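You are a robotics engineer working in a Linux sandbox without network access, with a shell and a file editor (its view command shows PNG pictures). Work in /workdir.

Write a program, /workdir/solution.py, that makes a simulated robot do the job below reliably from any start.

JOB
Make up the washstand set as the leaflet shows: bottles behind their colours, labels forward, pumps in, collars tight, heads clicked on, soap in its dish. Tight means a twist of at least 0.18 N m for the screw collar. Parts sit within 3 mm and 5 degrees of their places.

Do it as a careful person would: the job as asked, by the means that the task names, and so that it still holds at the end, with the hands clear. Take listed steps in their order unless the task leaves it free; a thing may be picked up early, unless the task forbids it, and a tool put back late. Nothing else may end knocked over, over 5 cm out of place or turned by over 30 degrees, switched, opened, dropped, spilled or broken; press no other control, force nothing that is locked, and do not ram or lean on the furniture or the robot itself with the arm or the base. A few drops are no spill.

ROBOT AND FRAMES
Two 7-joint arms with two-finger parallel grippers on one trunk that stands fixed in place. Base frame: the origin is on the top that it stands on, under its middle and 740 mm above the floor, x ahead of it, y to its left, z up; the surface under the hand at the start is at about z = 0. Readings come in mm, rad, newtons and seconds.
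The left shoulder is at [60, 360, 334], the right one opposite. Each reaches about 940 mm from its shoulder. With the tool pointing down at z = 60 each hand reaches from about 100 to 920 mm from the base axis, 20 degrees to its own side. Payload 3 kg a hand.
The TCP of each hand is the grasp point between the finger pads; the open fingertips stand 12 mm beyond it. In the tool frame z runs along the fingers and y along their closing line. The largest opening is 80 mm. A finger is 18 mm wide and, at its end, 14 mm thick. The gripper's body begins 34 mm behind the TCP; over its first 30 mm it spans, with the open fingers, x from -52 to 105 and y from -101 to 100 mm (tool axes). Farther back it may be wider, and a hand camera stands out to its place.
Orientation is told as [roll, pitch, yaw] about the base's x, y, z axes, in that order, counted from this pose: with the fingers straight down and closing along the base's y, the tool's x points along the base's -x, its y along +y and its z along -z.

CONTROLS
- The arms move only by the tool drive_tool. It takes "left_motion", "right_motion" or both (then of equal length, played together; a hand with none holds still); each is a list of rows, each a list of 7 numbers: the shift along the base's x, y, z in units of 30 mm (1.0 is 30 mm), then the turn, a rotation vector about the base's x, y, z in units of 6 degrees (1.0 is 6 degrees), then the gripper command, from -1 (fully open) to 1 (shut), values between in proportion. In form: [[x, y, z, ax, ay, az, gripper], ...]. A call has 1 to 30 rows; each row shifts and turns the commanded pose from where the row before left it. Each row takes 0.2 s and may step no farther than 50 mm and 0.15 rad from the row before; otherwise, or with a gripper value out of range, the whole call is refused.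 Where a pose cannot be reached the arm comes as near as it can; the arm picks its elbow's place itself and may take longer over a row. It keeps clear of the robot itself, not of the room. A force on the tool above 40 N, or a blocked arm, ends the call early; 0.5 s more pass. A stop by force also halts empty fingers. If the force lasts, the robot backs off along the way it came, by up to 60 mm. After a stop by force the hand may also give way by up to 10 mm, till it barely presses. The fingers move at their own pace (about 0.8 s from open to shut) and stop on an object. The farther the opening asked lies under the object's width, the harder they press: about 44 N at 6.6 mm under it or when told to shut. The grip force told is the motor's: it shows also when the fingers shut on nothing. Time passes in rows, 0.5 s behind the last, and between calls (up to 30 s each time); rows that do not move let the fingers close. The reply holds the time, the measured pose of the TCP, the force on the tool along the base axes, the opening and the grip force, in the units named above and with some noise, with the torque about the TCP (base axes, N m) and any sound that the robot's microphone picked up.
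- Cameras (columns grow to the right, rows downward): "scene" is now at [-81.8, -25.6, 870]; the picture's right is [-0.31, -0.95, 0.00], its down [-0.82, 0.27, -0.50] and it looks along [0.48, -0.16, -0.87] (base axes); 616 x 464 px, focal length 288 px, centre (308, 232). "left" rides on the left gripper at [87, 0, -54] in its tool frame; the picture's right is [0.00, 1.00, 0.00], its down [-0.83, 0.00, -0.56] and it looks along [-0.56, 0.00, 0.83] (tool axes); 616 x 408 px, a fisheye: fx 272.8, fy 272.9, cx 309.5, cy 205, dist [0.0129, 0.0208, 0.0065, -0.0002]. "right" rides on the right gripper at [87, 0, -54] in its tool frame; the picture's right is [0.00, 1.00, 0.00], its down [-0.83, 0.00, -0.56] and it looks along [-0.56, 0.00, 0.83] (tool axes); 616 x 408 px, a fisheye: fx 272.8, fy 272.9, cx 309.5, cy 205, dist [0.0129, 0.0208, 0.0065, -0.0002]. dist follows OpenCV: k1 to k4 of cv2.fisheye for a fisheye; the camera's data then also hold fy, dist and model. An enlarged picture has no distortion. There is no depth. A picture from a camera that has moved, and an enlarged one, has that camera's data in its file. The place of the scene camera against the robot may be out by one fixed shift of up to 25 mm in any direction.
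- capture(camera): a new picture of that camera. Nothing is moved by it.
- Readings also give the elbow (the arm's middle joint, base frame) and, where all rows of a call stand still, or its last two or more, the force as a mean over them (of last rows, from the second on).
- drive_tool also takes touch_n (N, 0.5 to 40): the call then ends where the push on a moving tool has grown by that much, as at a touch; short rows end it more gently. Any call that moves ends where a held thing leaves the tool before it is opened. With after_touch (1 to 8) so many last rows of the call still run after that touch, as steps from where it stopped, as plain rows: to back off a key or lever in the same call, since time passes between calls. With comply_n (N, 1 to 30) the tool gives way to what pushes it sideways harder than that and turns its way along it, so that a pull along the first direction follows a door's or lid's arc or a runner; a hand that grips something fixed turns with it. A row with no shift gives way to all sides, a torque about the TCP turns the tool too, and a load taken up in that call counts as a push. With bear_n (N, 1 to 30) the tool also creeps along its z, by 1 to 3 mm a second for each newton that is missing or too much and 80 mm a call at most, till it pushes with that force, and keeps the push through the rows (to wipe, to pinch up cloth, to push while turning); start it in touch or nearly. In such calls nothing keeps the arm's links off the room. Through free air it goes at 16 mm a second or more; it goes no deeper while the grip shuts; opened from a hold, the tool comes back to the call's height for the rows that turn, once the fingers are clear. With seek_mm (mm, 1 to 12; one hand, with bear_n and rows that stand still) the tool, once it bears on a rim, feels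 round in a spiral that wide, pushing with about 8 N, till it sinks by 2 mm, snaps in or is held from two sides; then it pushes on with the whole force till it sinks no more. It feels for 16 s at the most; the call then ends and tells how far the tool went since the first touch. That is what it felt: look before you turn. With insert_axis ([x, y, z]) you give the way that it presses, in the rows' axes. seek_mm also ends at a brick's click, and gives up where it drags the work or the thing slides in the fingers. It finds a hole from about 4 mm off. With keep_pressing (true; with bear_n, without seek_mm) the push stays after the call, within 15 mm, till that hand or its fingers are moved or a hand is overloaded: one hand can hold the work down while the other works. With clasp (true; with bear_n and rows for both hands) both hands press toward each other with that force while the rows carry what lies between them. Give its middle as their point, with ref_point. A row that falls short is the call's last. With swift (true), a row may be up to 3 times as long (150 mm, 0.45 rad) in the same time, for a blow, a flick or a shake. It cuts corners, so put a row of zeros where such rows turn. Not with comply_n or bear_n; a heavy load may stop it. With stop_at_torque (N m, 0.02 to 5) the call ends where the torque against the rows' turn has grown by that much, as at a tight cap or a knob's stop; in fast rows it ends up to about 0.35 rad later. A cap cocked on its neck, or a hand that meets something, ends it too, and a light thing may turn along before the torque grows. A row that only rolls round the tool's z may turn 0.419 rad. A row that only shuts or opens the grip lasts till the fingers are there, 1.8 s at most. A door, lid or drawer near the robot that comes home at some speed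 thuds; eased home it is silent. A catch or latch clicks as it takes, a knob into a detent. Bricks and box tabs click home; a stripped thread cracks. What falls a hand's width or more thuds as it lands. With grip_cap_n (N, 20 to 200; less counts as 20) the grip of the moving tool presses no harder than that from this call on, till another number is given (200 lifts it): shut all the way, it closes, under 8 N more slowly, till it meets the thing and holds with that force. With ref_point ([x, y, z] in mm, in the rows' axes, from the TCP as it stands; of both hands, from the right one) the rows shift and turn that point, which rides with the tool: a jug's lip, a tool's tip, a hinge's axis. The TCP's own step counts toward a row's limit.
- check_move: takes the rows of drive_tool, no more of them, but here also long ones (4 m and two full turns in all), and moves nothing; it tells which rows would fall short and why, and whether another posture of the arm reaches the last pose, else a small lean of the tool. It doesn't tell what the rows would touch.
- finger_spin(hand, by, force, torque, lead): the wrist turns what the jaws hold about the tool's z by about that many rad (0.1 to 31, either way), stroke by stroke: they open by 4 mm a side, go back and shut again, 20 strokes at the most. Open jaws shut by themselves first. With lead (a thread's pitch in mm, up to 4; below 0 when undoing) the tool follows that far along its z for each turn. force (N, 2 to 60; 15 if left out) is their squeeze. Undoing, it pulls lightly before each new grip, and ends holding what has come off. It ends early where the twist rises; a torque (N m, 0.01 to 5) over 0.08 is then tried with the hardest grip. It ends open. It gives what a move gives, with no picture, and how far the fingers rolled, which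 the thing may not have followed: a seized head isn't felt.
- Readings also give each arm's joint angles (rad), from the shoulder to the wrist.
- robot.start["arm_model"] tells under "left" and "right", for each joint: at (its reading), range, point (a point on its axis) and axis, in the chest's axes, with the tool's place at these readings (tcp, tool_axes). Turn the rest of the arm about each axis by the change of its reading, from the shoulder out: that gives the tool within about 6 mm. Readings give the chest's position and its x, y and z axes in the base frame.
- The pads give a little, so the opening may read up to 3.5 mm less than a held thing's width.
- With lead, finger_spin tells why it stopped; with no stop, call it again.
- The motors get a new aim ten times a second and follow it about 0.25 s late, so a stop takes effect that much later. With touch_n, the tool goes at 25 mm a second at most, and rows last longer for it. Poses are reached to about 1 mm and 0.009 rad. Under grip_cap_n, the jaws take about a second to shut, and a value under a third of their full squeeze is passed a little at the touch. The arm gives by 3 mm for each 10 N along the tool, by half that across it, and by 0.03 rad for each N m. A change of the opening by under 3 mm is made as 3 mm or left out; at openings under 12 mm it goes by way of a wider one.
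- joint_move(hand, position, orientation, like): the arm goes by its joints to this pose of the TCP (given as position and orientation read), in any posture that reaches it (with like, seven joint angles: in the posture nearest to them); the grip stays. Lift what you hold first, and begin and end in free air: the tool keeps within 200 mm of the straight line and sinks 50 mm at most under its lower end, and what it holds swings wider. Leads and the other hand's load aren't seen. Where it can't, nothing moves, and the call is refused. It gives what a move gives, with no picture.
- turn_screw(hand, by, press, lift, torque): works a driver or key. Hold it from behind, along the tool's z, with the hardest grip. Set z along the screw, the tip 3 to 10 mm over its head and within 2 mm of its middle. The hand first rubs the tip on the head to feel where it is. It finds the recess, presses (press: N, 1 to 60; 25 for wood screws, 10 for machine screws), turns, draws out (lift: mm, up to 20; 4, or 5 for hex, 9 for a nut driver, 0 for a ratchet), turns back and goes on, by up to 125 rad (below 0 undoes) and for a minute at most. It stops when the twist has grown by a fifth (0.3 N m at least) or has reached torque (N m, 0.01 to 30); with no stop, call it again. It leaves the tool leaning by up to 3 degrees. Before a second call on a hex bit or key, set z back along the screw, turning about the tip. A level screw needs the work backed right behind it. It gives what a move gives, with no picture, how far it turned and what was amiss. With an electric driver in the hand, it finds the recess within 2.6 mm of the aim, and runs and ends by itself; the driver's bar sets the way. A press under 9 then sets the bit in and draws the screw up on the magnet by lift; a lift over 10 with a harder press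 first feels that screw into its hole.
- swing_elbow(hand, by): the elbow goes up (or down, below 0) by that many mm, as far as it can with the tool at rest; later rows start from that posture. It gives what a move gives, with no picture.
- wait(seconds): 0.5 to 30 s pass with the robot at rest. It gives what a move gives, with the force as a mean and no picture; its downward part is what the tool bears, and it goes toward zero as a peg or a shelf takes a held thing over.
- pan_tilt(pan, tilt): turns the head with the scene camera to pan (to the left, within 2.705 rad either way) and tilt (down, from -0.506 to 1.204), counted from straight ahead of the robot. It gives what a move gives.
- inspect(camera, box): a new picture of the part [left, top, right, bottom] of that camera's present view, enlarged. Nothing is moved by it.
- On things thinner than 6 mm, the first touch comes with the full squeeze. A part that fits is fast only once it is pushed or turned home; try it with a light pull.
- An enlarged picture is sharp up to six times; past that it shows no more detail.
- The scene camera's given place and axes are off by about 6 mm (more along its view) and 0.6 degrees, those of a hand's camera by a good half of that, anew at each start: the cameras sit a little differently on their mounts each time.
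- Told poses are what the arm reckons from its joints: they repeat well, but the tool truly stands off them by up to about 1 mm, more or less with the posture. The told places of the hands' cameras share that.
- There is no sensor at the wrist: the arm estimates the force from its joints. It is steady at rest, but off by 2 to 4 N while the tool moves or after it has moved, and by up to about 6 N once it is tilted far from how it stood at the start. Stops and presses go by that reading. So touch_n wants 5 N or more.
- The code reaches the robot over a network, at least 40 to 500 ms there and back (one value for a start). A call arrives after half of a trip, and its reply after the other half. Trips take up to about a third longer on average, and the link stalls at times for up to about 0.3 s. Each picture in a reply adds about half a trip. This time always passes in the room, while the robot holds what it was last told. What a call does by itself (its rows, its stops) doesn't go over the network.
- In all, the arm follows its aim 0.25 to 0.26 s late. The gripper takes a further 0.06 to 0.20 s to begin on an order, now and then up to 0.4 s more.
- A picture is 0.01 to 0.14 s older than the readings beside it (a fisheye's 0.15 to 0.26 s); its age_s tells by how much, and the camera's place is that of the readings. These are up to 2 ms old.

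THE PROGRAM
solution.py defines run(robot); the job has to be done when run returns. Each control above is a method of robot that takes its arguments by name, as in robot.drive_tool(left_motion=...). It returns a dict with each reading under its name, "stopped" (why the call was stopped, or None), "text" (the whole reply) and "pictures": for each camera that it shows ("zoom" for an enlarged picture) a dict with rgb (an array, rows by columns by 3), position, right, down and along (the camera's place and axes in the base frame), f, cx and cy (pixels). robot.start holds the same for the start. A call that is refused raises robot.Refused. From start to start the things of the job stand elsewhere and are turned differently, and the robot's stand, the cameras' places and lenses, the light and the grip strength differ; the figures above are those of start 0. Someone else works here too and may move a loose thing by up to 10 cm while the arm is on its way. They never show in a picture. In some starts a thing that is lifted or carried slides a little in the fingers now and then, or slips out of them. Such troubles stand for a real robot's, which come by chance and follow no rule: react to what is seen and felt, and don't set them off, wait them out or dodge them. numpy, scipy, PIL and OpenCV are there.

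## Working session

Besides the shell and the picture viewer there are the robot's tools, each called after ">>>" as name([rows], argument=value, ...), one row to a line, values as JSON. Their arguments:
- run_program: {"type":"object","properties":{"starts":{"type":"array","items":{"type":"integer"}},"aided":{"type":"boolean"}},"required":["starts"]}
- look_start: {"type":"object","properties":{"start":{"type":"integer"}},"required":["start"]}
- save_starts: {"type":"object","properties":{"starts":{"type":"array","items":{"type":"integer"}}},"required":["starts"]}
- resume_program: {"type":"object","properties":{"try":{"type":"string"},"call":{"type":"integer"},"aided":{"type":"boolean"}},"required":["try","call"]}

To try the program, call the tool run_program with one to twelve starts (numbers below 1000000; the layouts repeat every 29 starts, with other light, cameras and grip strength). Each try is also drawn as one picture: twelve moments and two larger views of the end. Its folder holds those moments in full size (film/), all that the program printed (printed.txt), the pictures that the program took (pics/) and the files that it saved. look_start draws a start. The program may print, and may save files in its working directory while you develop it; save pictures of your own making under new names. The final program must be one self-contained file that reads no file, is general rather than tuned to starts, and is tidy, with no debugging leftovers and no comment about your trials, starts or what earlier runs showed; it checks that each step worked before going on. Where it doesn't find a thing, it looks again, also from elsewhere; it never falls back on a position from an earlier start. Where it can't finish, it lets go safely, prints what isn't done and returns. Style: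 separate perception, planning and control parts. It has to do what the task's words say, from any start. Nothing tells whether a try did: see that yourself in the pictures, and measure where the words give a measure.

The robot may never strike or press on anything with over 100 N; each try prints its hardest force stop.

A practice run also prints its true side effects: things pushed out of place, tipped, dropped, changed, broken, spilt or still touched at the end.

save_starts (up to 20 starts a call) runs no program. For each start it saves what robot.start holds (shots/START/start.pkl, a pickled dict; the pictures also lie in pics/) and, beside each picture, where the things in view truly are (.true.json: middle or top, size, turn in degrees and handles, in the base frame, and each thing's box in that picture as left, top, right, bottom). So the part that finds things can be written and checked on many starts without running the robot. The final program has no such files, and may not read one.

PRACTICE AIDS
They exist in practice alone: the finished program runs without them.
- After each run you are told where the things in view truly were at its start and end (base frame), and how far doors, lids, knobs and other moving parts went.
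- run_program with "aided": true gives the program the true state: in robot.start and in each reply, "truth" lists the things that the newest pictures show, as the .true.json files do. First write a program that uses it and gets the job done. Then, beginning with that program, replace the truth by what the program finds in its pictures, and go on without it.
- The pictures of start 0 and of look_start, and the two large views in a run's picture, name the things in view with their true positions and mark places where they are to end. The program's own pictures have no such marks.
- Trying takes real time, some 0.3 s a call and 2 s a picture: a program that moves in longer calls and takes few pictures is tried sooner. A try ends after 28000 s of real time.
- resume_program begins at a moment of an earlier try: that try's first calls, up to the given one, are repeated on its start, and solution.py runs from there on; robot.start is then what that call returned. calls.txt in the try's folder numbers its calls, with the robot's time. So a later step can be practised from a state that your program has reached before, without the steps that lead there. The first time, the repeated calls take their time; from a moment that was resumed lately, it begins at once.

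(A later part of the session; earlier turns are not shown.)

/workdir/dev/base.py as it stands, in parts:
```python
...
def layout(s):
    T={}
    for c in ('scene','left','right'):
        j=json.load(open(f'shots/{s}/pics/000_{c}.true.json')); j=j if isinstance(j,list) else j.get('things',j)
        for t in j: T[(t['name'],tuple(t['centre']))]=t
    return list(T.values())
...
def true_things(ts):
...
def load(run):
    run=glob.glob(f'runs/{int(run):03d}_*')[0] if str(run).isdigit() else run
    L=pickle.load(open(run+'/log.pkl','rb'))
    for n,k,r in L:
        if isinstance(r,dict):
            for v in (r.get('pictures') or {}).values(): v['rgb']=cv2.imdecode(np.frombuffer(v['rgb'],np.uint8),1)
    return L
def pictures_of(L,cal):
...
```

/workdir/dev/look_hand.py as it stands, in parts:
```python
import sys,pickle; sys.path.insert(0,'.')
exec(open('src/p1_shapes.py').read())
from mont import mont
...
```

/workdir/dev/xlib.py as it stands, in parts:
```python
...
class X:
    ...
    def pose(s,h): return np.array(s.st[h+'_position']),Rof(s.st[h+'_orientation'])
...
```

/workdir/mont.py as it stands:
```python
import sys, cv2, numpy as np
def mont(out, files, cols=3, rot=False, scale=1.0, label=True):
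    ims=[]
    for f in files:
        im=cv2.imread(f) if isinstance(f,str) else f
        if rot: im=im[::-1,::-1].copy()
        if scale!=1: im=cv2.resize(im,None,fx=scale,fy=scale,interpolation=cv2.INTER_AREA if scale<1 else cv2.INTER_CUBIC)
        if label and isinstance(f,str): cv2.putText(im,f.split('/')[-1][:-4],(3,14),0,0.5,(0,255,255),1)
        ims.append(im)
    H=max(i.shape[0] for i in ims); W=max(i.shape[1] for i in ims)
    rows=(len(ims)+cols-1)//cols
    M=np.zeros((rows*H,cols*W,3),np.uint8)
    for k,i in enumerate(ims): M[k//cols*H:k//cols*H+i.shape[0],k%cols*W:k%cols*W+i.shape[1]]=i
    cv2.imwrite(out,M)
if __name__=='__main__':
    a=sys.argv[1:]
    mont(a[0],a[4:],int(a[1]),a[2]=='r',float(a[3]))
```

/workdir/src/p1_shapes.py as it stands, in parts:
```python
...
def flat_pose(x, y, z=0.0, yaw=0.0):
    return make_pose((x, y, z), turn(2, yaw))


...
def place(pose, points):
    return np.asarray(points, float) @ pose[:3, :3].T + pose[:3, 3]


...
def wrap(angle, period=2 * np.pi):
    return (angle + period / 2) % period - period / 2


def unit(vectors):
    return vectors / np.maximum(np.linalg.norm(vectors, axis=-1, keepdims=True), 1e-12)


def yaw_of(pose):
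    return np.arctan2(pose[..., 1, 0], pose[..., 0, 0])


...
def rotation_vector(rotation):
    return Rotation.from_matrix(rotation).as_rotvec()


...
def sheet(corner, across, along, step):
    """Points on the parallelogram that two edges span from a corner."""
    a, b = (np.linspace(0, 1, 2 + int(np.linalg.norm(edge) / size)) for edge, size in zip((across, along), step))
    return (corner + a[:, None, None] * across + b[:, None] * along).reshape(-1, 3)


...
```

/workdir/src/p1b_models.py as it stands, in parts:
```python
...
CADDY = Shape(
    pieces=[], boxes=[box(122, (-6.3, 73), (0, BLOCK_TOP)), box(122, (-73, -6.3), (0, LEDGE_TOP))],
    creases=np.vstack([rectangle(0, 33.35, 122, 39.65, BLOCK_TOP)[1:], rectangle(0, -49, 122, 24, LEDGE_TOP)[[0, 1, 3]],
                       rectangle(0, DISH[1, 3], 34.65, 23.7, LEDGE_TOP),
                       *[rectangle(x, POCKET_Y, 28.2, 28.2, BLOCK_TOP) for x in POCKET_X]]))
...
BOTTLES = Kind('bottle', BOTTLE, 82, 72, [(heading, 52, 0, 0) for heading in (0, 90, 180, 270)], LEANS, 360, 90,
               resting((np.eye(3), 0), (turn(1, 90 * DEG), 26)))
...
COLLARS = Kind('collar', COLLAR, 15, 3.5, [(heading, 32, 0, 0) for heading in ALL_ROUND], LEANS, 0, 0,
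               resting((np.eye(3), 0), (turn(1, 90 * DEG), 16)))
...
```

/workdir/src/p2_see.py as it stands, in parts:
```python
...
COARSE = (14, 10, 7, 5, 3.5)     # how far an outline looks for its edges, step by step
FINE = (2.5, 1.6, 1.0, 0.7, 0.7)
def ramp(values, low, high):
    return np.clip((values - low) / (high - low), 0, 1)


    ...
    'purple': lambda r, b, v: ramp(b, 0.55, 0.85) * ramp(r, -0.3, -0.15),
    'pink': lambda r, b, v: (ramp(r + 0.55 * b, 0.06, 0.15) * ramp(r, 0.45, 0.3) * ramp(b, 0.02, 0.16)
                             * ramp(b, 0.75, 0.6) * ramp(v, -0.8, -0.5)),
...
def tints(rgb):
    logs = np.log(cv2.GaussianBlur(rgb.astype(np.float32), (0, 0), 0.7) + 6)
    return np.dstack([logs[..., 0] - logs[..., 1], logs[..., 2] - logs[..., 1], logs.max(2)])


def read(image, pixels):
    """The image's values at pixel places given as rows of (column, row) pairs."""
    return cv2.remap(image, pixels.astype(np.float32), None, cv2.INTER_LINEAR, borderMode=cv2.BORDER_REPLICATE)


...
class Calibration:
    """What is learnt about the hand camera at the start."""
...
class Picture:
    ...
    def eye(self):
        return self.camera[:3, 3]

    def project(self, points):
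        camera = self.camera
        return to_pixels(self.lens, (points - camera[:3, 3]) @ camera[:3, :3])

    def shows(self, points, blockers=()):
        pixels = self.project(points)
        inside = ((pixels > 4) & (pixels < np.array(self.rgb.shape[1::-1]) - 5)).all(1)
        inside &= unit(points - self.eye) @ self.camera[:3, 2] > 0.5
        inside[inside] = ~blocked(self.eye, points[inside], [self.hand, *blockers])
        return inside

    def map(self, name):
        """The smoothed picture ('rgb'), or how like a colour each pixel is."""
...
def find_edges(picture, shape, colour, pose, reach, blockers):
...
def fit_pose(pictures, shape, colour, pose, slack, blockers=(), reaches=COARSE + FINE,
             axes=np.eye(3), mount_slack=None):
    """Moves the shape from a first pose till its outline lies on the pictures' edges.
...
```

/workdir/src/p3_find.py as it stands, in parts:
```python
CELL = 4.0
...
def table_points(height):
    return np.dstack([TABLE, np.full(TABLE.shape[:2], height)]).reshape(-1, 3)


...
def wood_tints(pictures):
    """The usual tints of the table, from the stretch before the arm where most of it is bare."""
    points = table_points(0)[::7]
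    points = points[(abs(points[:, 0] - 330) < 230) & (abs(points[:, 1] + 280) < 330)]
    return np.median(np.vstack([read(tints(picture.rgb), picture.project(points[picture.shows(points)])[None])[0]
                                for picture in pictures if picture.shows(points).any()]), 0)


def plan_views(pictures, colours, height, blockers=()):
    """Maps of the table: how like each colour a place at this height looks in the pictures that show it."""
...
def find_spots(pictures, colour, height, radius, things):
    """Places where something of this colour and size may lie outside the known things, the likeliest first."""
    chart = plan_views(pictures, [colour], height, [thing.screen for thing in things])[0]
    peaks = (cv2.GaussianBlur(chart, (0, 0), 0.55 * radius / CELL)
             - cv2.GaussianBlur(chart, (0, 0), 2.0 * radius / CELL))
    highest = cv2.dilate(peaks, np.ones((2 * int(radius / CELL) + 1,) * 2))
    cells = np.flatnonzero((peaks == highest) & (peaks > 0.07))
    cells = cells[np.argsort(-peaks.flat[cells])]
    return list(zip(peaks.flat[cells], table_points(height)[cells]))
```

```bash
cd /workdir; python3 - <<'E'
s=open('src/p1_shapes.py').read()
s=s.replace("return (corner + a[:, None, None] * across + b[:, None] * along).reshape(-1, 3)","return (corner + a[:, None, None] * across + b[:, None] * along).reshape(-1, len(corner))")
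open('src/p1_shapes.py','w').write(s)
E
cat > dev/par.sh <<'E'
#!/bin/bash
# par.sh script [args split in two halves]
export OMP_NUM_THREADS=1 OPENBLAS_NUM_THREADS=1; f=$1; shift; a=("$@"); [ ${#a[@]} -eq 0 ] && a=($(seq 0 19)); n=$(( (${#a[@]}+1)/2 ))
python3 $f "${a[@]:0:n}" > tmp/o1 2>&1 & python3 $f "${a[@]:n}" > tmp/o2 2>&1; wait; cat tmp/o1 tmp/o2
E
chmod +x dev/par.sh; dev/par.sh dev/t_find.py
```

```text
0 L0.85 7mm/-0.2 C0.72 7mm/0.4 S0.89 6mm/-2.0 |y 0.68:11 0.10:418 0.09:295 |g 0.71:8 0.37:1139 0.17:491 |p 0.70:6 0.15:236 0.13:326 |p 0.58:4 0.41:273 0.32:352 |b 0.63:12 0.58:8 0.56:8 0.56:10 0.54:11 0.52:6 0.32:596 0.27:360 7s
1 L0.94 3mm/-0.3 C0.82 0mm/0.1 S0.75 6mm/-5.0 |y 0.68:5 0.11:339 |g 0.70:1 0.28:1079 0.16:510 |p 0.70:3 0.14:421 0.13:249 |p 0.70:1 0.43:529 0.34:568 |b 0.69:5 0.57:7 0.56:5 0.55:8 0.55:1 0.50:4 0.29:516 0.28:435 6s
2 L0.89 2mm/0.0 C0.81 1mm/-0.0 S0.94 6mm/-1.0 |y 0.70:7 0.09:382 |g 0.70:2 0.45:1101 0.17:576 |p 0.70:4 0.14:279 0.13:248 |p 0.51:318 0.47:11 0.34:364 |b 0.66:7 0.59:2 0.58:5 0.56:5 0.55:5 0.52:2 0.44:449 0.19:653 7s
3 L0.81 4mm/-0.2 C0.80 1mm/0.5 S0.92 4mm/0.0 |y 0.68:7 0.11:376 |g 0.69:0 0.40:1162 0.38:1150 |p 0.70:6 0.17:245 0.13:250 |p 0.68:2 0.39:570 0.36:566 |b 0.64:4 0.58:4 0.57:4 0.55:0 0.52:4 0.52:3 0.45:566 0.36:471 6s
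4 L0.88 3mm/0.7 C0.70 7mm/0.0 S0.92 5mm/1.0 |y 0.70:10 0.09:322 0.08:295 |g 0.71:6 0.32:1149 0.17:554 |p 0.71:7 0.14:402 0.13:469 |p 0.57:4 0.54:458 0.33:272 |b 0.63:4 0.58:5 0.54:8 0.53:6 0.53:4 0.53:8 0.49:567 0.39:467 6s
5 L0.86 7mm/0.4 C0.67 8mm/0.4 S0.89 9mm/0.0 |y 0.64:2 0.08:343 |g 0.68:8 0.42:1033 0.13:289 |p 0.71:4 0.11:112 0.10:339 |p 0.69:8 0.31:648 0.30:611 |b 0.62:8 0.61:11 0.54:5 0.51:6 0.48:6 0.48:6 0.44:646 0.38:371 6s
6 L0.92 2mm/-0.2 C0.80 5mm/0.1 S0.88 4mm/0.0 |y 0.67:9 0.14:167 |g 0.68:3 0.39:1212 0.30:1202 |p 0.71:7 0.20:343 0.11:474 |p 0.71:5 0.32:369 0.30:384 |b 0.66:5 0.65:3 0.59:9 0.54:366 0.50:2 0.48:2 0.47:1 0.41:382 5s
7 L0.88 5mm/0.3 C0.80 2mm/0.3 S0.94 1mm/0.0 |y 0.69:5 0.09:184 |g 0.70:4 0.36:1077 0.17:593 |p 0.71:3 0.13:146 0.13:388 |p 0.69:1 0.52:542 0.34:387 |b 0.63:3 0.57:3 0.57:7 0.55:1 0.54:7 0.53:6 0.32:475 0.26:520 5s
8 L0.84 7mm/-0.6 C0.71 4mm/-0.0 S0.94 4mm/-1.0 |y 0.70:3 0.09:453 |g 0.70:1 0.14:986 0.13:242 |p 0.71:2 0.13:174 0.09:260 |p 0.43:417 0.32:11 0.31:199 |b 0.61:1 0.53:8 0.53:12 0.52:4 0.51:3 0.50:3 0.27:462 0.20:364 5s
9 L0.79 3mm/0.0 C0.68 2mm/-0.3 S0.95 3mm/-1.0 |y 0.68:9 0.09:296 |g 0.69:4 0.41:1076 0.15:518 |p 0.71:2 0.13:315 0.12:388 |p 0.62:2 0.47:331 0.33:308 |b 0.67:4 0.62:3 0.56:7 0.54:1 0.54:4 0.53:5 0.35:510 0.18:475 5s
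10 L0.96 3mm/0.3 C0.69 2mm/0.4 S0.88 2mm/1.0 |y 0.69:3 0.10:410 |g 0.69:4 0.37:1073 0.16:438 |p 0.71:5 0.13:137 0.13:282 |p 0.69:3 0.39:421 0.33:290 |b 0.66:2 0.56:4 0.55:6 0.54:3 0.52:7 0.51:7 0.34:497 0.34:475 7s
11 L0.91 1mm/0.5 C0.66 5mm/-0.2 S0.79 8mm/-1.0 |y 0.70:11 0.10:371 0.08:229 |g 0.71:4 0.50:1110 0.15:372 |p 0.71:5 0.15:169 0.11:297 |p 0.61:7 0.33:275 0.32:418 |b 0.66:6 0.66:11 0.63:11 0.48:2 0.48:4 0.47:3 0.31:584 0.27:423 7s
12 L0.92 5mm/-0.8 C0.74 5mm/-0.6 S0.92 6mm/-2.0 |y 0.68:7 0.12:454 |g 0.70:8 0.16:327 0.12:475 |p 0.70:5 0.13:137 0.12:275 |p 0.69:5 0.37:203 0.35:354 |b 0.52:3 0.51:1 0.47:340 0.45:1 0.42:2 0.42:2 0.32:4 0.26:403 7s
13 L0.89 3mm/-0.1 C0.79 2mm/0.3 S0.95 4mm/1.0 |y 0.69:4 0.10:407 |g 0.71:4 0.13:308 0.12:411 |p 0.71:7 0.12:148 0.11:237 |p 0.71:2 0.50:422 0.48:330 |b 0.52:2 0.46:344 0.45:3 0.44:4 0.43:2 0.41:4 0.37:2 0.30:393 7s
14 L0.87 7mm/0.5 C0.66 5mm/0.2 S0.80 0mm/1.0 |y 0.70:11 0.13:298 |g 0.67:8 0.24:1038 0.18:274 |p 0.70:5 0.18:251 0.13:327 |p 0.69:6 0.34:628 0.30:650 |b 0.69:7 0.67:6 0.56:4 0.51:6 0.47:6 0.46:4 0.29:140 0.27:304 6s
15 L0.88 4mm/-0.7 C0.81 2mm/-0.2 S0.95 4mm/0.0 |y 0.68:6 0.09:247 |g 0.70:3 0.15:317 0.14:572 |p 0.70:4 0.14:250 0.13:398 |p 0.71:4 0.50:245 0.49:359 |b 0.56:4 0.49:2 0.48:3 0.47:2 0.47:3 0.45:4 0.41:374 0.37:467 6s
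16 L0.93 5mm/-0.1 C0.78 4mm/-0.9 S0.72 571mm/-7.0 |y 0.67:4 0.14:275 |g 0.67:5 0.31:1059 0.18:272 |p 0.71:7 0.17:269 0.15:260 |p 0.64:4 0.36:434 0.33:263 |b 0.70:9 0.64:7 0.57:9 0.57:4 0.54:5 0.53:4 0.26:485 0.21:352 5s
17 L0.89 7mm/-0.5 C0.79 2mm/-0.3 S0.98 2mm/-2.0 |y 0.69:14 0.10:204 |g 0.70:3 0.14:248 0.14:472 |p 0.69:3 0.14:320 0.13:449 |p 0.71:4 0.48:463 0.48:318 |b 0.51:7 0.50:6 0.48:6 0.47:4 0.46:6 0.45:5 0.43:364 0.28:460 5s
18 L0.94 6mm/-0.1 C0.77 3mm/-0.4 S0.74 5mm/0.0 |y 0.70:8 0.14:324 |g 0.69:4 0.22:1032 0.15:270 |p 0.71:6 0.15:327 0.12:373 |p 0.50:580 0.42:4 0.29:585 |b 0.64:2 0.54:5 0.52:6 0.52:5 0.52:3 0.46:3 0.25:432 0.18:576 5s
19 L0.96 7mm/-0.2 C0.77 2mm/-0.7 S0.90 2mm/0.0 |y 0.69:7 0.09:329 |g 0.69:6 0.44:1080 0.17:460 |p 0.71:4 0.14:303 0.12:368 |p 0.70:4 0.56:531 0.32:629 |b 0.63:1 0.62:1 0.59:7 0.55:2 0.54:7 0.54:9 0.36:471 0.33:547 5s
```

```bash
cd /workdir; cat > dev/t_maps.py <<'E'
exec(open('dev/base.py').read())
ims=[]
for s in map(int,sys.argv[1:]):
    cal=Calibration(); P=pictures_of(load(glob.glob(f'runs/01[01]_start{s}')[0]),cal); W=P[:8]; cal.wood=wood_tints(W); print(cal.wood)
    th=true_things(layout(s)); T={t.name:t for t in th}; known=[T[k].screen for k in('mast','arm foot','leaflet','caddy')]
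    for cols,h in ((('pale','wood','black'),128),(('pink','wood','black'),17)):
        m=plan_views(W,cols,h,known); im=(np.dstack([m[2],m[1]*.4,m[0]])*255).astype(np.uint8)[::-1,::-1]; ims.append(cv2.resize(im,None,fx=1.6,fy=1.6))
mont('tmp/a.png',ims,4)
E
python3 dev/t_maps.py 16 8 2 12
```

```text
[ 0.27 -0.48  5.13]
[ 0.34 -0.59  5.27]
[ 0.28 -0.51  5.08]
[ 0.27 -0.51  5.03]
```

View /workdir/tmp/a.png

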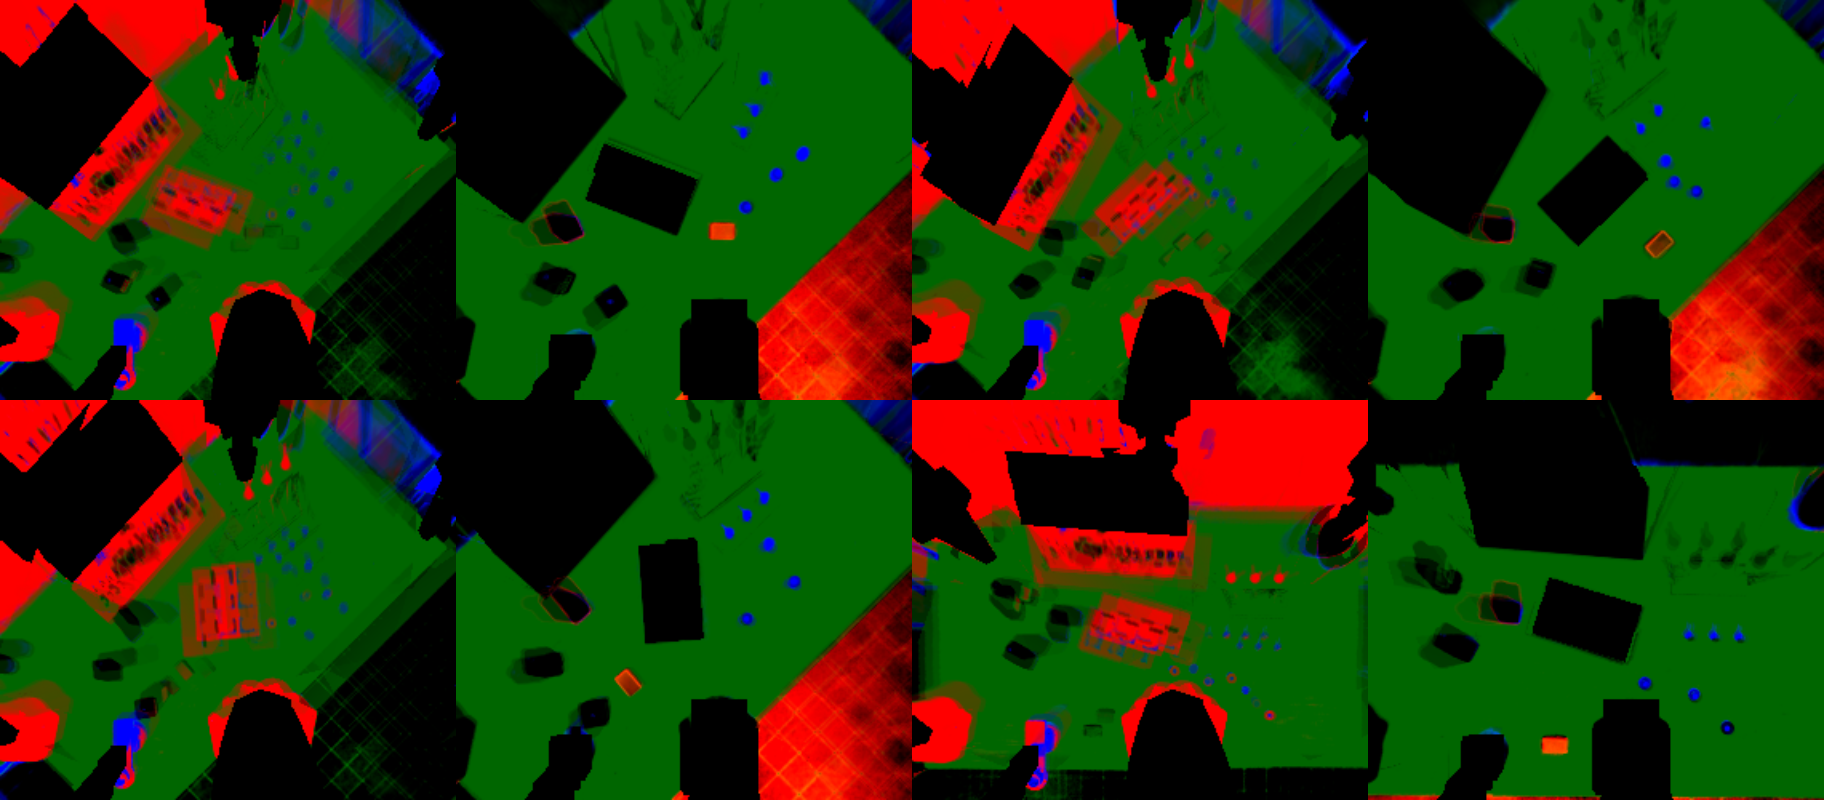

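```bash
cd /workdir; cat > dev/t_pink.py <<'E'
exec(open('dev/base.py').read())
for s in range(20):
    cal=Calibration(); P=pictures_of(load(glob.glob(f'runs/01[01]_start{s}')[0]),cal); W=P[:8]; cal.wood=wood_tints(W)
    th=true_things(layout(s)); T={t.name:t for t in th}; v=[]; pts=place(T['soap'].pose,[(x,y,24) for x in(-12,0,12) for y in (-5,5)]); w=[]
    for p in W:
        t=tints(p.rgb)-cal.wood
        if p.shows(pts,[t.screen for t in th if t.name!='soap']).all(): v.append(np.median(read(t,p.project(pts)[None])[0],0))
        q=table_points(0)[::11]; q=q[(abs(q[:,0]-330)<150)&(abs(q[:,1]+480)<60)]; q=q[p.shows(q)]
        if len(q)>20: w.append(np.median(read(t,p.project(q)[None])[0],0))
    v=np.array(v); w=np.array(w); print(s,cal.wood,'soap',v.min(0),v.max(0),'wood',w.min(0),w.max(0))
E
python3 dev/t_pink.py
```

```text
0 [ 0.28 -0.47  4.8 ] soap [-0.07  0.35  0.39] [-0.05  0.37  0.49] wood [-0.03 -0.09 -0.14] [0.05 0.06 0.13]
1 [ 0.26 -0.49  5.  ] soap [0.02 0.26 0.28] [0.11 0.3  0.41] wood [-0.03 -0.08 -0.1 ] [0.04 0.05 0.1 ]
2 [ 0.28 -0.51  5.08] soap [-0.15  0.33  0.39] [-0.04  0.36  0.48] wood [-0.02 -0.09 -0.18] [0.04 0.04 0.09]
3 [ 0.29 -0.53  5.22] soap [-0.05  0.28  0.28] [0.05 0.32 0.34] wood [-0.04 -0.06 -0.09] [0.04 0.07 0.12]
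4 [ 0.37 -0.57  5.12] soap [-0.1   0.28  0.29] [0.05 0.38 0.45] wood [-0.03 -0.1  -0.18] [0.05 0.06 0.03]
5 [ 0.27 -0.5   5.14] soap [-0.    0.27  0.18] [0.07 0.31 0.41] wood [-0.03 -0.08 -0.1 ] [0.06 0.05 0.06]
6 [ 0.25 -0.46  4.97] soap [-0.01  0.3   0.37] [0.05 0.32 0.45] wood [-0.03 -0.08 -0.08] [0.04 0.05 0.05]
7 [ 0.27 -0.53  5.06] soap [-0.04  0.3   0.35] [0.   0.34 0.46] wood [-0.03 -0.08 -0.07] [0.04 0.05 0.06]
8 [ 0.34 -0.59  5.27] soap [-0.16  0.28  0.3 ] [0.01 0.35 0.3 ] wood [-0.02 -0.09 -0.08] [0.06 0.05 0.09]
9 [ 0.21 -0.42  5.05] soap [-0.05  0.32  0.38] [-0.03  0.34  0.44] wood [-0.03 -0.08 -0.07] [0.04 0.04 0.15]
10 [ 0.23 -0.43  4.99] soap [-0.04  0.27  0.35] [0.07 0.32 0.49] wood [-0.04 -0.09 -0.07] [0.04 0.04 0.14]
11 [ 0.28 -0.47  5.17] soap [-0.08  0.27  0.26] [0.04 0.36 0.34] wood [-0.03 -0.08 -0.06] [0.05 0.05 0.07]
12 [ 0.27 -0.51  5.03] soap [-0.04  0.32  0.35] [-0.    0.36  0.46] wood [-0.02 -0.12 -0.08] [0.04 0.01 0.15]
13 [ 0.24 -0.46  4.94] soap [-0.01  0.25  0.29] [0.1  0.32 0.4 ] wood [-0.02 -0.22 -0.2 ] [ 0.08 -0.    0.17]
14 [ 0.27 -0.48  5.06] soap [-0.01  0.27  0.25] [0.07 0.31 0.38] wood [-0.03 -0.08 -0.07] [0.05 0.06 0.1 ]
15 [ 0.27 -0.45  4.93] soap [-0.02  0.33  0.48] [-0.01  0.34  0.49] wood [-0.01 -0.19 -0.18] [0.08 0.01 0.08]
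16 [ 0.27 -0.48  5.13] soap [-0.07  0.27  0.23] [0.05 0.37 0.41] wood [-0.03 -0.08 -0.16] [0.06 0.06 0.06]
17 [ 0.31 -0.53  5.03] soap [-0.02  0.31  0.29] [0.04 0.34 0.4 ] wood [-0.02 -0.1  -0.06] [0.03 0.05 0.09]
18 [ 0.52 -0.65  5.38] soap [-0.17  0.26  0.18] [0.04 0.3  0.18] wood [-0.05 -0.07 -0.02] [0.05 0.07 0.11]
19 [ 0.23 -0.37  5.02] soap [0.02 0.26 0.34] [0.08 0.28 0.44] wood [-0.03 -0.08 -0.09] [0.05 0.05 0.1 ]
```

```bash
cd /workdir; python3 - <<'E'
s=open('src/p2_see.py').read()
s=s.replace("""(ramp(r + 0.55 * b, 0.06, 0.15) * ramp(r, 0.45, 0.3) * ramp(b, 0.02, 0.16)""","""(ramp(r + 0.55 * b, 0.0, 0.1) * ramp(r, 0.45, 0.3) * ramp(b, 0.06, 0.18)""")
open('src/p2_see.py','w').write(s)
s=open('src/p3_find.py').read()
s=s.replace("""    chart = plan_views(pictures, [colour], height, [thing.screen for thing in things])[0]
    peaks = (cv2.GaussianBlur(chart, (0, 0), 0.55 * radius / CELL)
             - cv2.GaussianBlur(chart, (0, 0), 2.0 * radius / CELL))
""","""    def blurred(chart, reach):
        return cv2.GaussianBlur(chart, (0, 0), reach / CELL)
    own, wood = plan_views(pictures, (colour, 'wood'), height, [thing.screen for thing in things])
    peaks = (blurred(own, 0.55 * radius) - blurred(own, 2 * radius)) * ramp(blurred(wood, 3 * radius), 0.1, 0.6)
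""")
open('src/p3_find.py','w').write(s)
E
dev/par.sh dev/t_find.py | cut -d'|' -f2-
```

```text
y 0.68:11 0.10:418 |g 0.71:8 0.10:411 0.08:491 |p 0.70:6 0.09:241 0.08:328 |p 0.70:9 0.29:271 0.14:402 |b 0.63:12 0.58:8 0.56:8 0.56:10 0.54:11 0.52:6 0.31:593 0.22:210 5s
y 0.68:5 0.10:342 |g 0.70:1 0.12:271 0.11:924 |p 0.70:3 0.11:249 0.07:491 |p 0.70:1 0.33:526 0.15:594 |b 0.69:5 0.57:7 0.56:5 0.55:8 0.55:1 0.50:4 0.29:516 0.18:436 5s
y 0.70:7 0.09:387 |g 0.70:2 0.13:955 0.11:336 |p 0.70:4 0.13:248 0.08:375 |p 0.65:2 0.40:317 0.16:405 |b 0.66:7 0.59:2 0.58:5 0.56:5 0.55:5 0.52:2 0.27:446 0.14:337 5s
y 0.68:7 0.11:382 |g 0.69:0 0.13:311 0.08:503 |p 0.60:6 0.16:245 0.08:347 |p 0.72:2 0.33:568 0.22:570 |b 0.64:4 0.58:4 0.57:4 0.55:0 0.52:4 0.52:3 0.30:490 0.27:387 5s
y 0.70:10 0.07:322 |g 0.71:6 0.13:991 0.10:384 |p 0.71:7 0.13:157 0.08:469 |p 0.70:4 0.44:459 0.17:251 |b 0.63:4 0.58:5 0.54:8 0.53:6 0.53:4 0.53:8 0.40:562 0.33:463 5s
y 0.64:2 0.08:343 |g 0.68:8 0.12:289 0.09:1033 |p 0.71:4 0.10:112 |p 0.68:8 0.24:236 0.21:608 |b 0.62:8 0.61:11 0.54:5 0.51:6 0.48:6 0.48:6 0.38:647 0.22:563 5s
y 0.67:9 0.11:167 |g 0.68:3 0.14:374 0.09:1025 |p 0.71:7 0.16:343 |p 0.71:5 0.21:383 0.14:369 |b 0.66:5 0.65:3 0.59:9 0.54:366 0.50:2 0.48:2 0.47:1 0.33:385 4s
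y 0.69:5 0.08:184 |g 0.70:4 0.11:266 0.10:944 |p 0.71:3 0.12:145 0.08:469 |p 0.71:1 0.41:542 0.22:313 |b 0.63:3 0.57:3 0.57:7 0.55:1 0.54:7 0.53:6 0.27:476 0.26:520 4s
y 0.70:3 0.09:453 |g 0.70:1 0.11:242 |p 0.67:2 0.13:174 |p 0.56:2 0.35:418 0.18:178 |b 0.61:1 0.53:8 0.53:12 0.52:4 0.51:3 0.50:3 0.20:456 0.13:594 5s
y 0.68:9 0.09:300 |g 0.69:4 0.11:1076 0.10:932 |p 0.71:2 0.08:389 |p 0.70:4 0.38:330 0.16:335 |b 0.67:4 0.62:3 0.56:7 0.54:1 0.54:4 0.53:5 0.34:510 0.14:476 5s
y 0.69:3 0.10:410 |g 0.69:4 0.11:308 0.09:925 |p 0.71:5 0.10:133 0.08:339 |p 0.70:5 0.28:421 0.19:202 |b 0.66:2 0.56:4 0.55:6 0.54:3 0.52:7 0.51:7 0.32:497 0.19:355 5s
y 0.70:11 0.08:229 0.07:371 |g 0.71:4 0.12:1110 0.12:372 |p 0.71:5 0.15:168 0.07:386 |p 0.70:6 0.27:418 0.18:268 |b 0.66:6 0.66:11 0.63:11 0.48:2 0.48:4 0.47:3 0.25:584 0.23:586 5s
y 0.68:7 0.11:454 |g 0.70:8 0.12:327 |p 0.70:5 0.10:133 |p 0.71:5 0.37:186 0.30:354 |b 0.52:3 0.51:1 0.47:340 0.45:1 0.42:2 0.42:2 0.32:4 0.26:403 5s
y 0.69:4 0.09:407 |g 0.71:4 0.09:308 |p 0.71:7 0.09:148 |p 0.71:2 0.23:321 0.19:425 |b 0.52:2 0.46:344 0.45:3 0.44:4 0.43:2 0.41:4 0.37:2 0.30:393 5s
y 0.70:11 0.12:298 |g 0.67:8 0.14:274 |p 0.70:5 0.15:254 |p 0.69:6 0.18:661 0.18:182 |b 0.69:7 0.67:6 0.56:4 0.51:6 0.47:6 0.46:4 0.21:283 0.19:140 5s
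y 0.68:6 0.07:247 |g 0.70:3 0.11:317 0.07:572 |p 0.70:4 0.09:250 0.08:477 |p 0.70:0 0.53:237 0.48:359 |b 0.56:4 0.49:2 0.48:3 0.47:2 0.47:3 0.45:4 0.41:374 0.32:467 5s
y 0.67:4 0.10:275 |g 0.67:5 0.14:269 0.10:916 |p 0.71:7 0.17:269 0.08:355 |p 0.70:4 0.26:435 0.18:250 |b 0.70:9 0.64:7 0.57:9 0.57:4 0.54:5 0.53:4 0.20:523 0.14:456 4s
y 0.69:14 0.08:200 |g 0.70:3 0.10:248 |p 0.69:3 0.13:320 0.08:452 |p 0.71:4 0.36:313 0.29:237 |b 0.51:7 0.50:6 0.48:6 0.47:4 0.46:6 0.45:5 0.43:364 0.28:460 4s
y 0.70:8 0.14:324 |g 0.69:4 0.14:270 0.07:539 |p 0.71:6 0.15:327 |p 0.60:2 0.39:578 0.19:202 |b 0.64:2 0.54:5 0.52:6 0.52:5 0.52:3 0.46:3 0.18:576 0.13:409 5s
y 0.69:7 0.09:329 |g 0.69:6 0.11:936 0.11:1080 |p 0.71:4 0.09:225 0.09:368 |p 0.70:4 0.44:528 0.21:216 |b 0.63:1 0.62:1 0.59:7 0.55:2 0.54:7 0.54:9 0.30:547 0.22:462 5s
```

```bash
cd /workdir; cat > dev/t_cal.py <<'E'
exec(open('dev/base.py').read())
def err(T,U,period=360): return f"{(T-U)[:3,3].round(1)}/{wrap(np.degrees(yaw_of(T)-yaw_of(U)),period):.1f}"
for s in map(int,sys.argv[1:]):
    t0=time.time(); cal=Calibration(); P=pictures_of(load(glob.glob(f'runs/01[01]_start{s}')[0]),cal); W=P[:8]; cal.wood=wood_tints(W)
    th=true_things(layout(s)); T={t.name:t for t in th}; known=[T[k].screen for k in('mast','arm foot','leaflet','stand')]
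    C0=T['caddy'].pose@flat_pose(4,-3,0,.01); out=''
    for pics in (P[8:],):
        cal.mount=np.eye(4)
        f=fit_pose(pics,CADDY,'pale',C0,(30,30,.3,.002,.002,.3),known,COARSE[1:]+FINE,mount_slack=(4,4,4,.012,.012,.012))
        res=[find_edges(p,CADDY,'pale',f.pose,1.,known+[(f.pose,[e+[[.4],[-.4]] for e in CADDY.boxes])]) for p in P[8:]]
        out+=f" {err(f.pose,T['caddy'].pose)} sharp {f.sharp:.2f} med {np.array([np.median(abs(e.offsets)) for e in res])} mount {cal.mount[:3,3]} {np.degrees(rotation_vector(cal.mount[:3,:3]))}"
    E=[]
    for t in th:
        if t.kind in (BOTTLES,COLLARS):
            f=fit_pose(W,t.shape,t.colour,t.pose@flat_pose(2,2),ON_TABLE,[u.screen for u in th if u is not t and u.name!='wall'],COARSE[2:]+FINE); E.append((f.pose-t.pose)[:2,3])
    print(s,out,np.linalg.norm(E,axis=1).round(1),f'{time.time()-t0:.0f}s',flush=True)
E
dev/par.sh dev/t_cal.py
```

```text
0  [-0.3  0.3 -0.1]/0.2 sharp 0.93 med [0.22 0.23 0.24 0.14] mount [-4.55 -0.25 -2.85] [ 0.03 -0.42  0.11] [0.2 0.2 0.5 0.8 0.8 1.8] 1s
1  [ 0.1 -0.8 -0. ]/-0.2 sharp 0.87 med [0.18 0.19 0.31 0.37] mount [-0.02 -1.1  -0.63] [-0.03 -0.1   0.25] [1.1 0.4 0.3 1.2 1.5 1.3] 1s
2  [-0.4 -0.4 -0.1]/-0.2 sharp 0.97 med [0.2  0.23 0.14 0.22] mount [ 0.42  0.35 -4.28] [ 0.03 -0.22  0.23] [1.7 1.1 1.9 1.  3.  2.4] 1s
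3  [ 0.9 -0.1 -0. ]/0.5 sharp 0.96 med [0.18 0.23 0.14 0.16] mount [-0.79 -0.1   3.5 ] [0.05 0.2  0.05] [1.  0.4 0.3 0.3 0.6 0.2] 1s
4  [ 2.3 -2.   0.3]/0.7 sharp 0.95 med [0.17 0.25 0.23 0.18] mount [-1.72 -1.63 -3.15] [-0.27  0.71 -0.34] [2.4 1.7 3.3 2.2 3.5 2.8] 1s
5  [-1.2  0.2 -0.3]/-0.4 sharp 0.96 med [0.19 0.2  0.23 0.19] mount [-3.94  0.84 -2.06] [-0.22 -0.5   0.6 ] [2.4 2.7 0.6 2.9 2.9 4.3] 1s
6  [-1.7 -0.3  0.2]/-0.1 sharp 0.93 med [0.24 0.19 0.17 0.34] mount [5.46 0.37 2.78] [-0.37 -0.55  0.19] [1.6 2.  2.8 1.4 2.2 1.6] 1s
7  [ 0.5 -0.8  0.2]/0.3 sharp 0.95 med [0.28 0.18 0.15 0.2 ] mount [ 0.58 -1.56 -2.48] [-0.05 -0.03  0.31] [1.6 0.6 1.2 0.6 0.6 0.4] 1s
8  [-0.1 -0.2 -0.3]/0.2 sharp 0.96 med [0.18 0.23 0.2  0.16] mount [-2.9  -2.03 -0.3 ] [ 0.29  0.16 -0.01] [0.5 0.8 0.8 0.8 0.5 0.8] 1s
9  [ 1.1  0.  -0.2]/-0.4 sharp 0.89 med [0.27 0.25 0.16 0.18] mount [ 0.13  0.99 -2.16] [-0.06 -0.01  0.03] [4.  3.  2.8 1.7 0.6 1.3] 1s
10  [ 0.3 -0.7  0.2]/0.1 sharp 0.97 med [0.2  0.21 0.18 0.17] mount [ 1.24 -3.39  2.85] [-0.49 -0.08  0.32] [1.3 0.3 0.7 0.4 1.3 1. ] 1s
11  [-0.5  0.   0.3]/-0.2 sharp 0.95 med [0.2  0.14 0.17 0.24] mount [-0.03  2.52  1.8 ] [-0.11  0.22  0.15] [1.6 0.6 1.1 2.6 2.5 2.5] 1s
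12  [0.4 0.3 0.1]/-0.4 sharp 0.93 med [0.24 0.18 0.27 0.19] mount [0.77 3.39 3.84] [-0.06  0.02  0.1 ] [3.6 2.3 1.5 0.6 0.8 0.8] 1s
13  [-1.6 -0.1  0.1]/-0.1 sharp 0.93 med [0.18 0.2  0.26 0.24] mount [ 1.25 -0.44 -3.68] [-0.21 -0.24  0.4 ] [2.1 1.  0.4 2.  1.6 2.3] 1s
14  [-1.9 -1.1 -0.3]/0.5 sharp 0.91 med [0.26 0.38 0.16 0.24] mount [-1.07 -0.25  8.39] [-0.14  0.19 -0.08] [3.4 3.2 1.9 1.1 1.8 2.1] 1s
15  [-0.3  0.3 -0.1]/0.1 sharp 0.91 med [0.19 0.22 0.23 0.23] mount [ 0.17  2.15 -0.39] [ 0.11  0.32 -0.  ] [0.9 0.8 0.8 1.4 2.  0.9] 1s
16  [-0.5  0.3 -0.2]/-0.6 sharp 0.92 med [0.25 0.22 0.23 0.21] mount [0.67 0.77 4.12] [-0.2   0.33 -0.06] [1.6 0.9 1.3 0.1 0.6 0.9] 1s
17  [-0.2 -1.2 -0.2]/-0.6 sharp 0.92 med [0.19 0.24 0.29 0.21] mount [ 0.6  -1.9   0.56] [ 0.25 -0.2   0.23] [2.4 1.4 2.1 0.9 0.5 0.5] 1s
18  [ 0.7 -1.2 -0.2]/-0.4 sharp 0.93 med [0.27 0.17 0.25 0.21] mount [ 3.32 -1.91  1.09] [-0.04 -0.27  0.57] [4.  1.8 2.9 2.5 2.4 3.6] 1s
19  [-1.  -0.1 -0.2]/-0.5 sharp 0.91 med [0.2  0.15 0.22 0.29] mount [ 0.46 -4.15 -4.65] [-0.18  0.08  0.06] [1.6 1.7 0.4 0.6 0.9 0.9] 1s
```

```bash
cd /workdir; grep TWIST runs/008_start0/printed.txt; grep -E "held|^ ?[-0-9. :]+$" runs/007_start0/printed.txt | cut -c1-330 | head -24; cat > dev/t_label.py <<'E'
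exec(open('dev/base.py').read())
ims=[]
for s in range(20):
    cal=Calibration(); P=pictures_of(load(glob.glob(f'runs/01[01]_start{s}')[0]),cal); W=P[:8]; cal.wood=wood_tints(W)
    th=true_things(layout(s)); T={t.name:t for t in th}
    fit_pose(P[8:],CADDY,'pale',T['caddy'].pose,(.5,.5,.3,.002,.002,.3),[],COARSE[1:]+FINE,mount_slack=(4,4,4,.012,.012,.012))
    for t in th:
        if t.kind is BOTTLES:
            g=np.stack(np.meshgrid(np.arange(-30,30,.5),[-26],np.arange(100,-5,-.5),indexing='ij'),-1)[:,0].transpose(1,0,2); pts=place(t.pose,g.reshape(-1,3))
            for p in P[8:]:
                c=unit(p.eye-t.middle)@-t.pose[:3,1]
                if c>.3 and p.shows(pts[::97],[u.screen for u in th if u is not t and u.name!='wall']).mean()>.9:
                    im=read(p.rgb,p.project(pts).reshape(*g.shape[:2],2))[:,:,::-1].copy(); im[::20,:5]=255; im[:5,::20]=255; ims.append(im)
print(len(ims)); mont('tmp/a.png',ims[:10],10,scale=1.5)
E
python3 dev/t_label.py
```

```text
TWIST 0.020000000000000004 [0.162, -0.288, -0.072, 3.009, 0.733, 0.503, 0.998]
TWIST 0.0 [0.148, -0.283, -0.056, 3.009, 0.745, 0.501, 0.991]
TWIST 0.07 [0.188, -0.274, -0.096, 3.009, 0.744, 0.487, 0.99]
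TWIST 0.010000000000000002 [0.171, -0.269, -0.079, 3.005, 0.756, 0.492, 0.979]
TWIST 0.03 [0.157, -0.265, -0.059, 3.005, 0.763, 0.49, 0.977]
TWIST 0.15000000000000002 [0.19, -0.262, -0.093, 3.007, 0.757, 0.476, 0.981]
TWIST 0.26 [0.166, -0.26, -0.072, 3.004, 0.756, 0.485, 0.974]
 93.8:0.17 88.0:0.02 82.0:0.04 76.1:-0.03 70.2:-0.06 64.0:-0.10 58.1:-0.05 52.2:-0.09 46.1:-0.05 40.0:0.09 34.2:-0.05 27.9:-0.07 22.1:-0.01 15.9:-0.02 10.2:0.06 4.0:0.02 -1.7:0.08 -8.1:0.06 -13.8:-0.05 -19.7:0.00 -26.1:0.00 -31.8:0.03 -37.9:0.01 -43.8:-0.08 -49.9:0.05
held 0.02 free 0.01
 93.8:0.05 87.7:0.07 81.9:0.19 75.7:0.04 69.9:-0.17 64.2:-0.15 58.5:0.16 52.4:0.28 46.3:0.13 40.2:0.06 34.8:0.37
held 0.21 free -0.1
 33.1:0.36
held 0.22 free -0.07
 56.7:0.08 55.7:0.11 55.0:0.23 54.5:0.49
held 0.32 free 0.05
9
```

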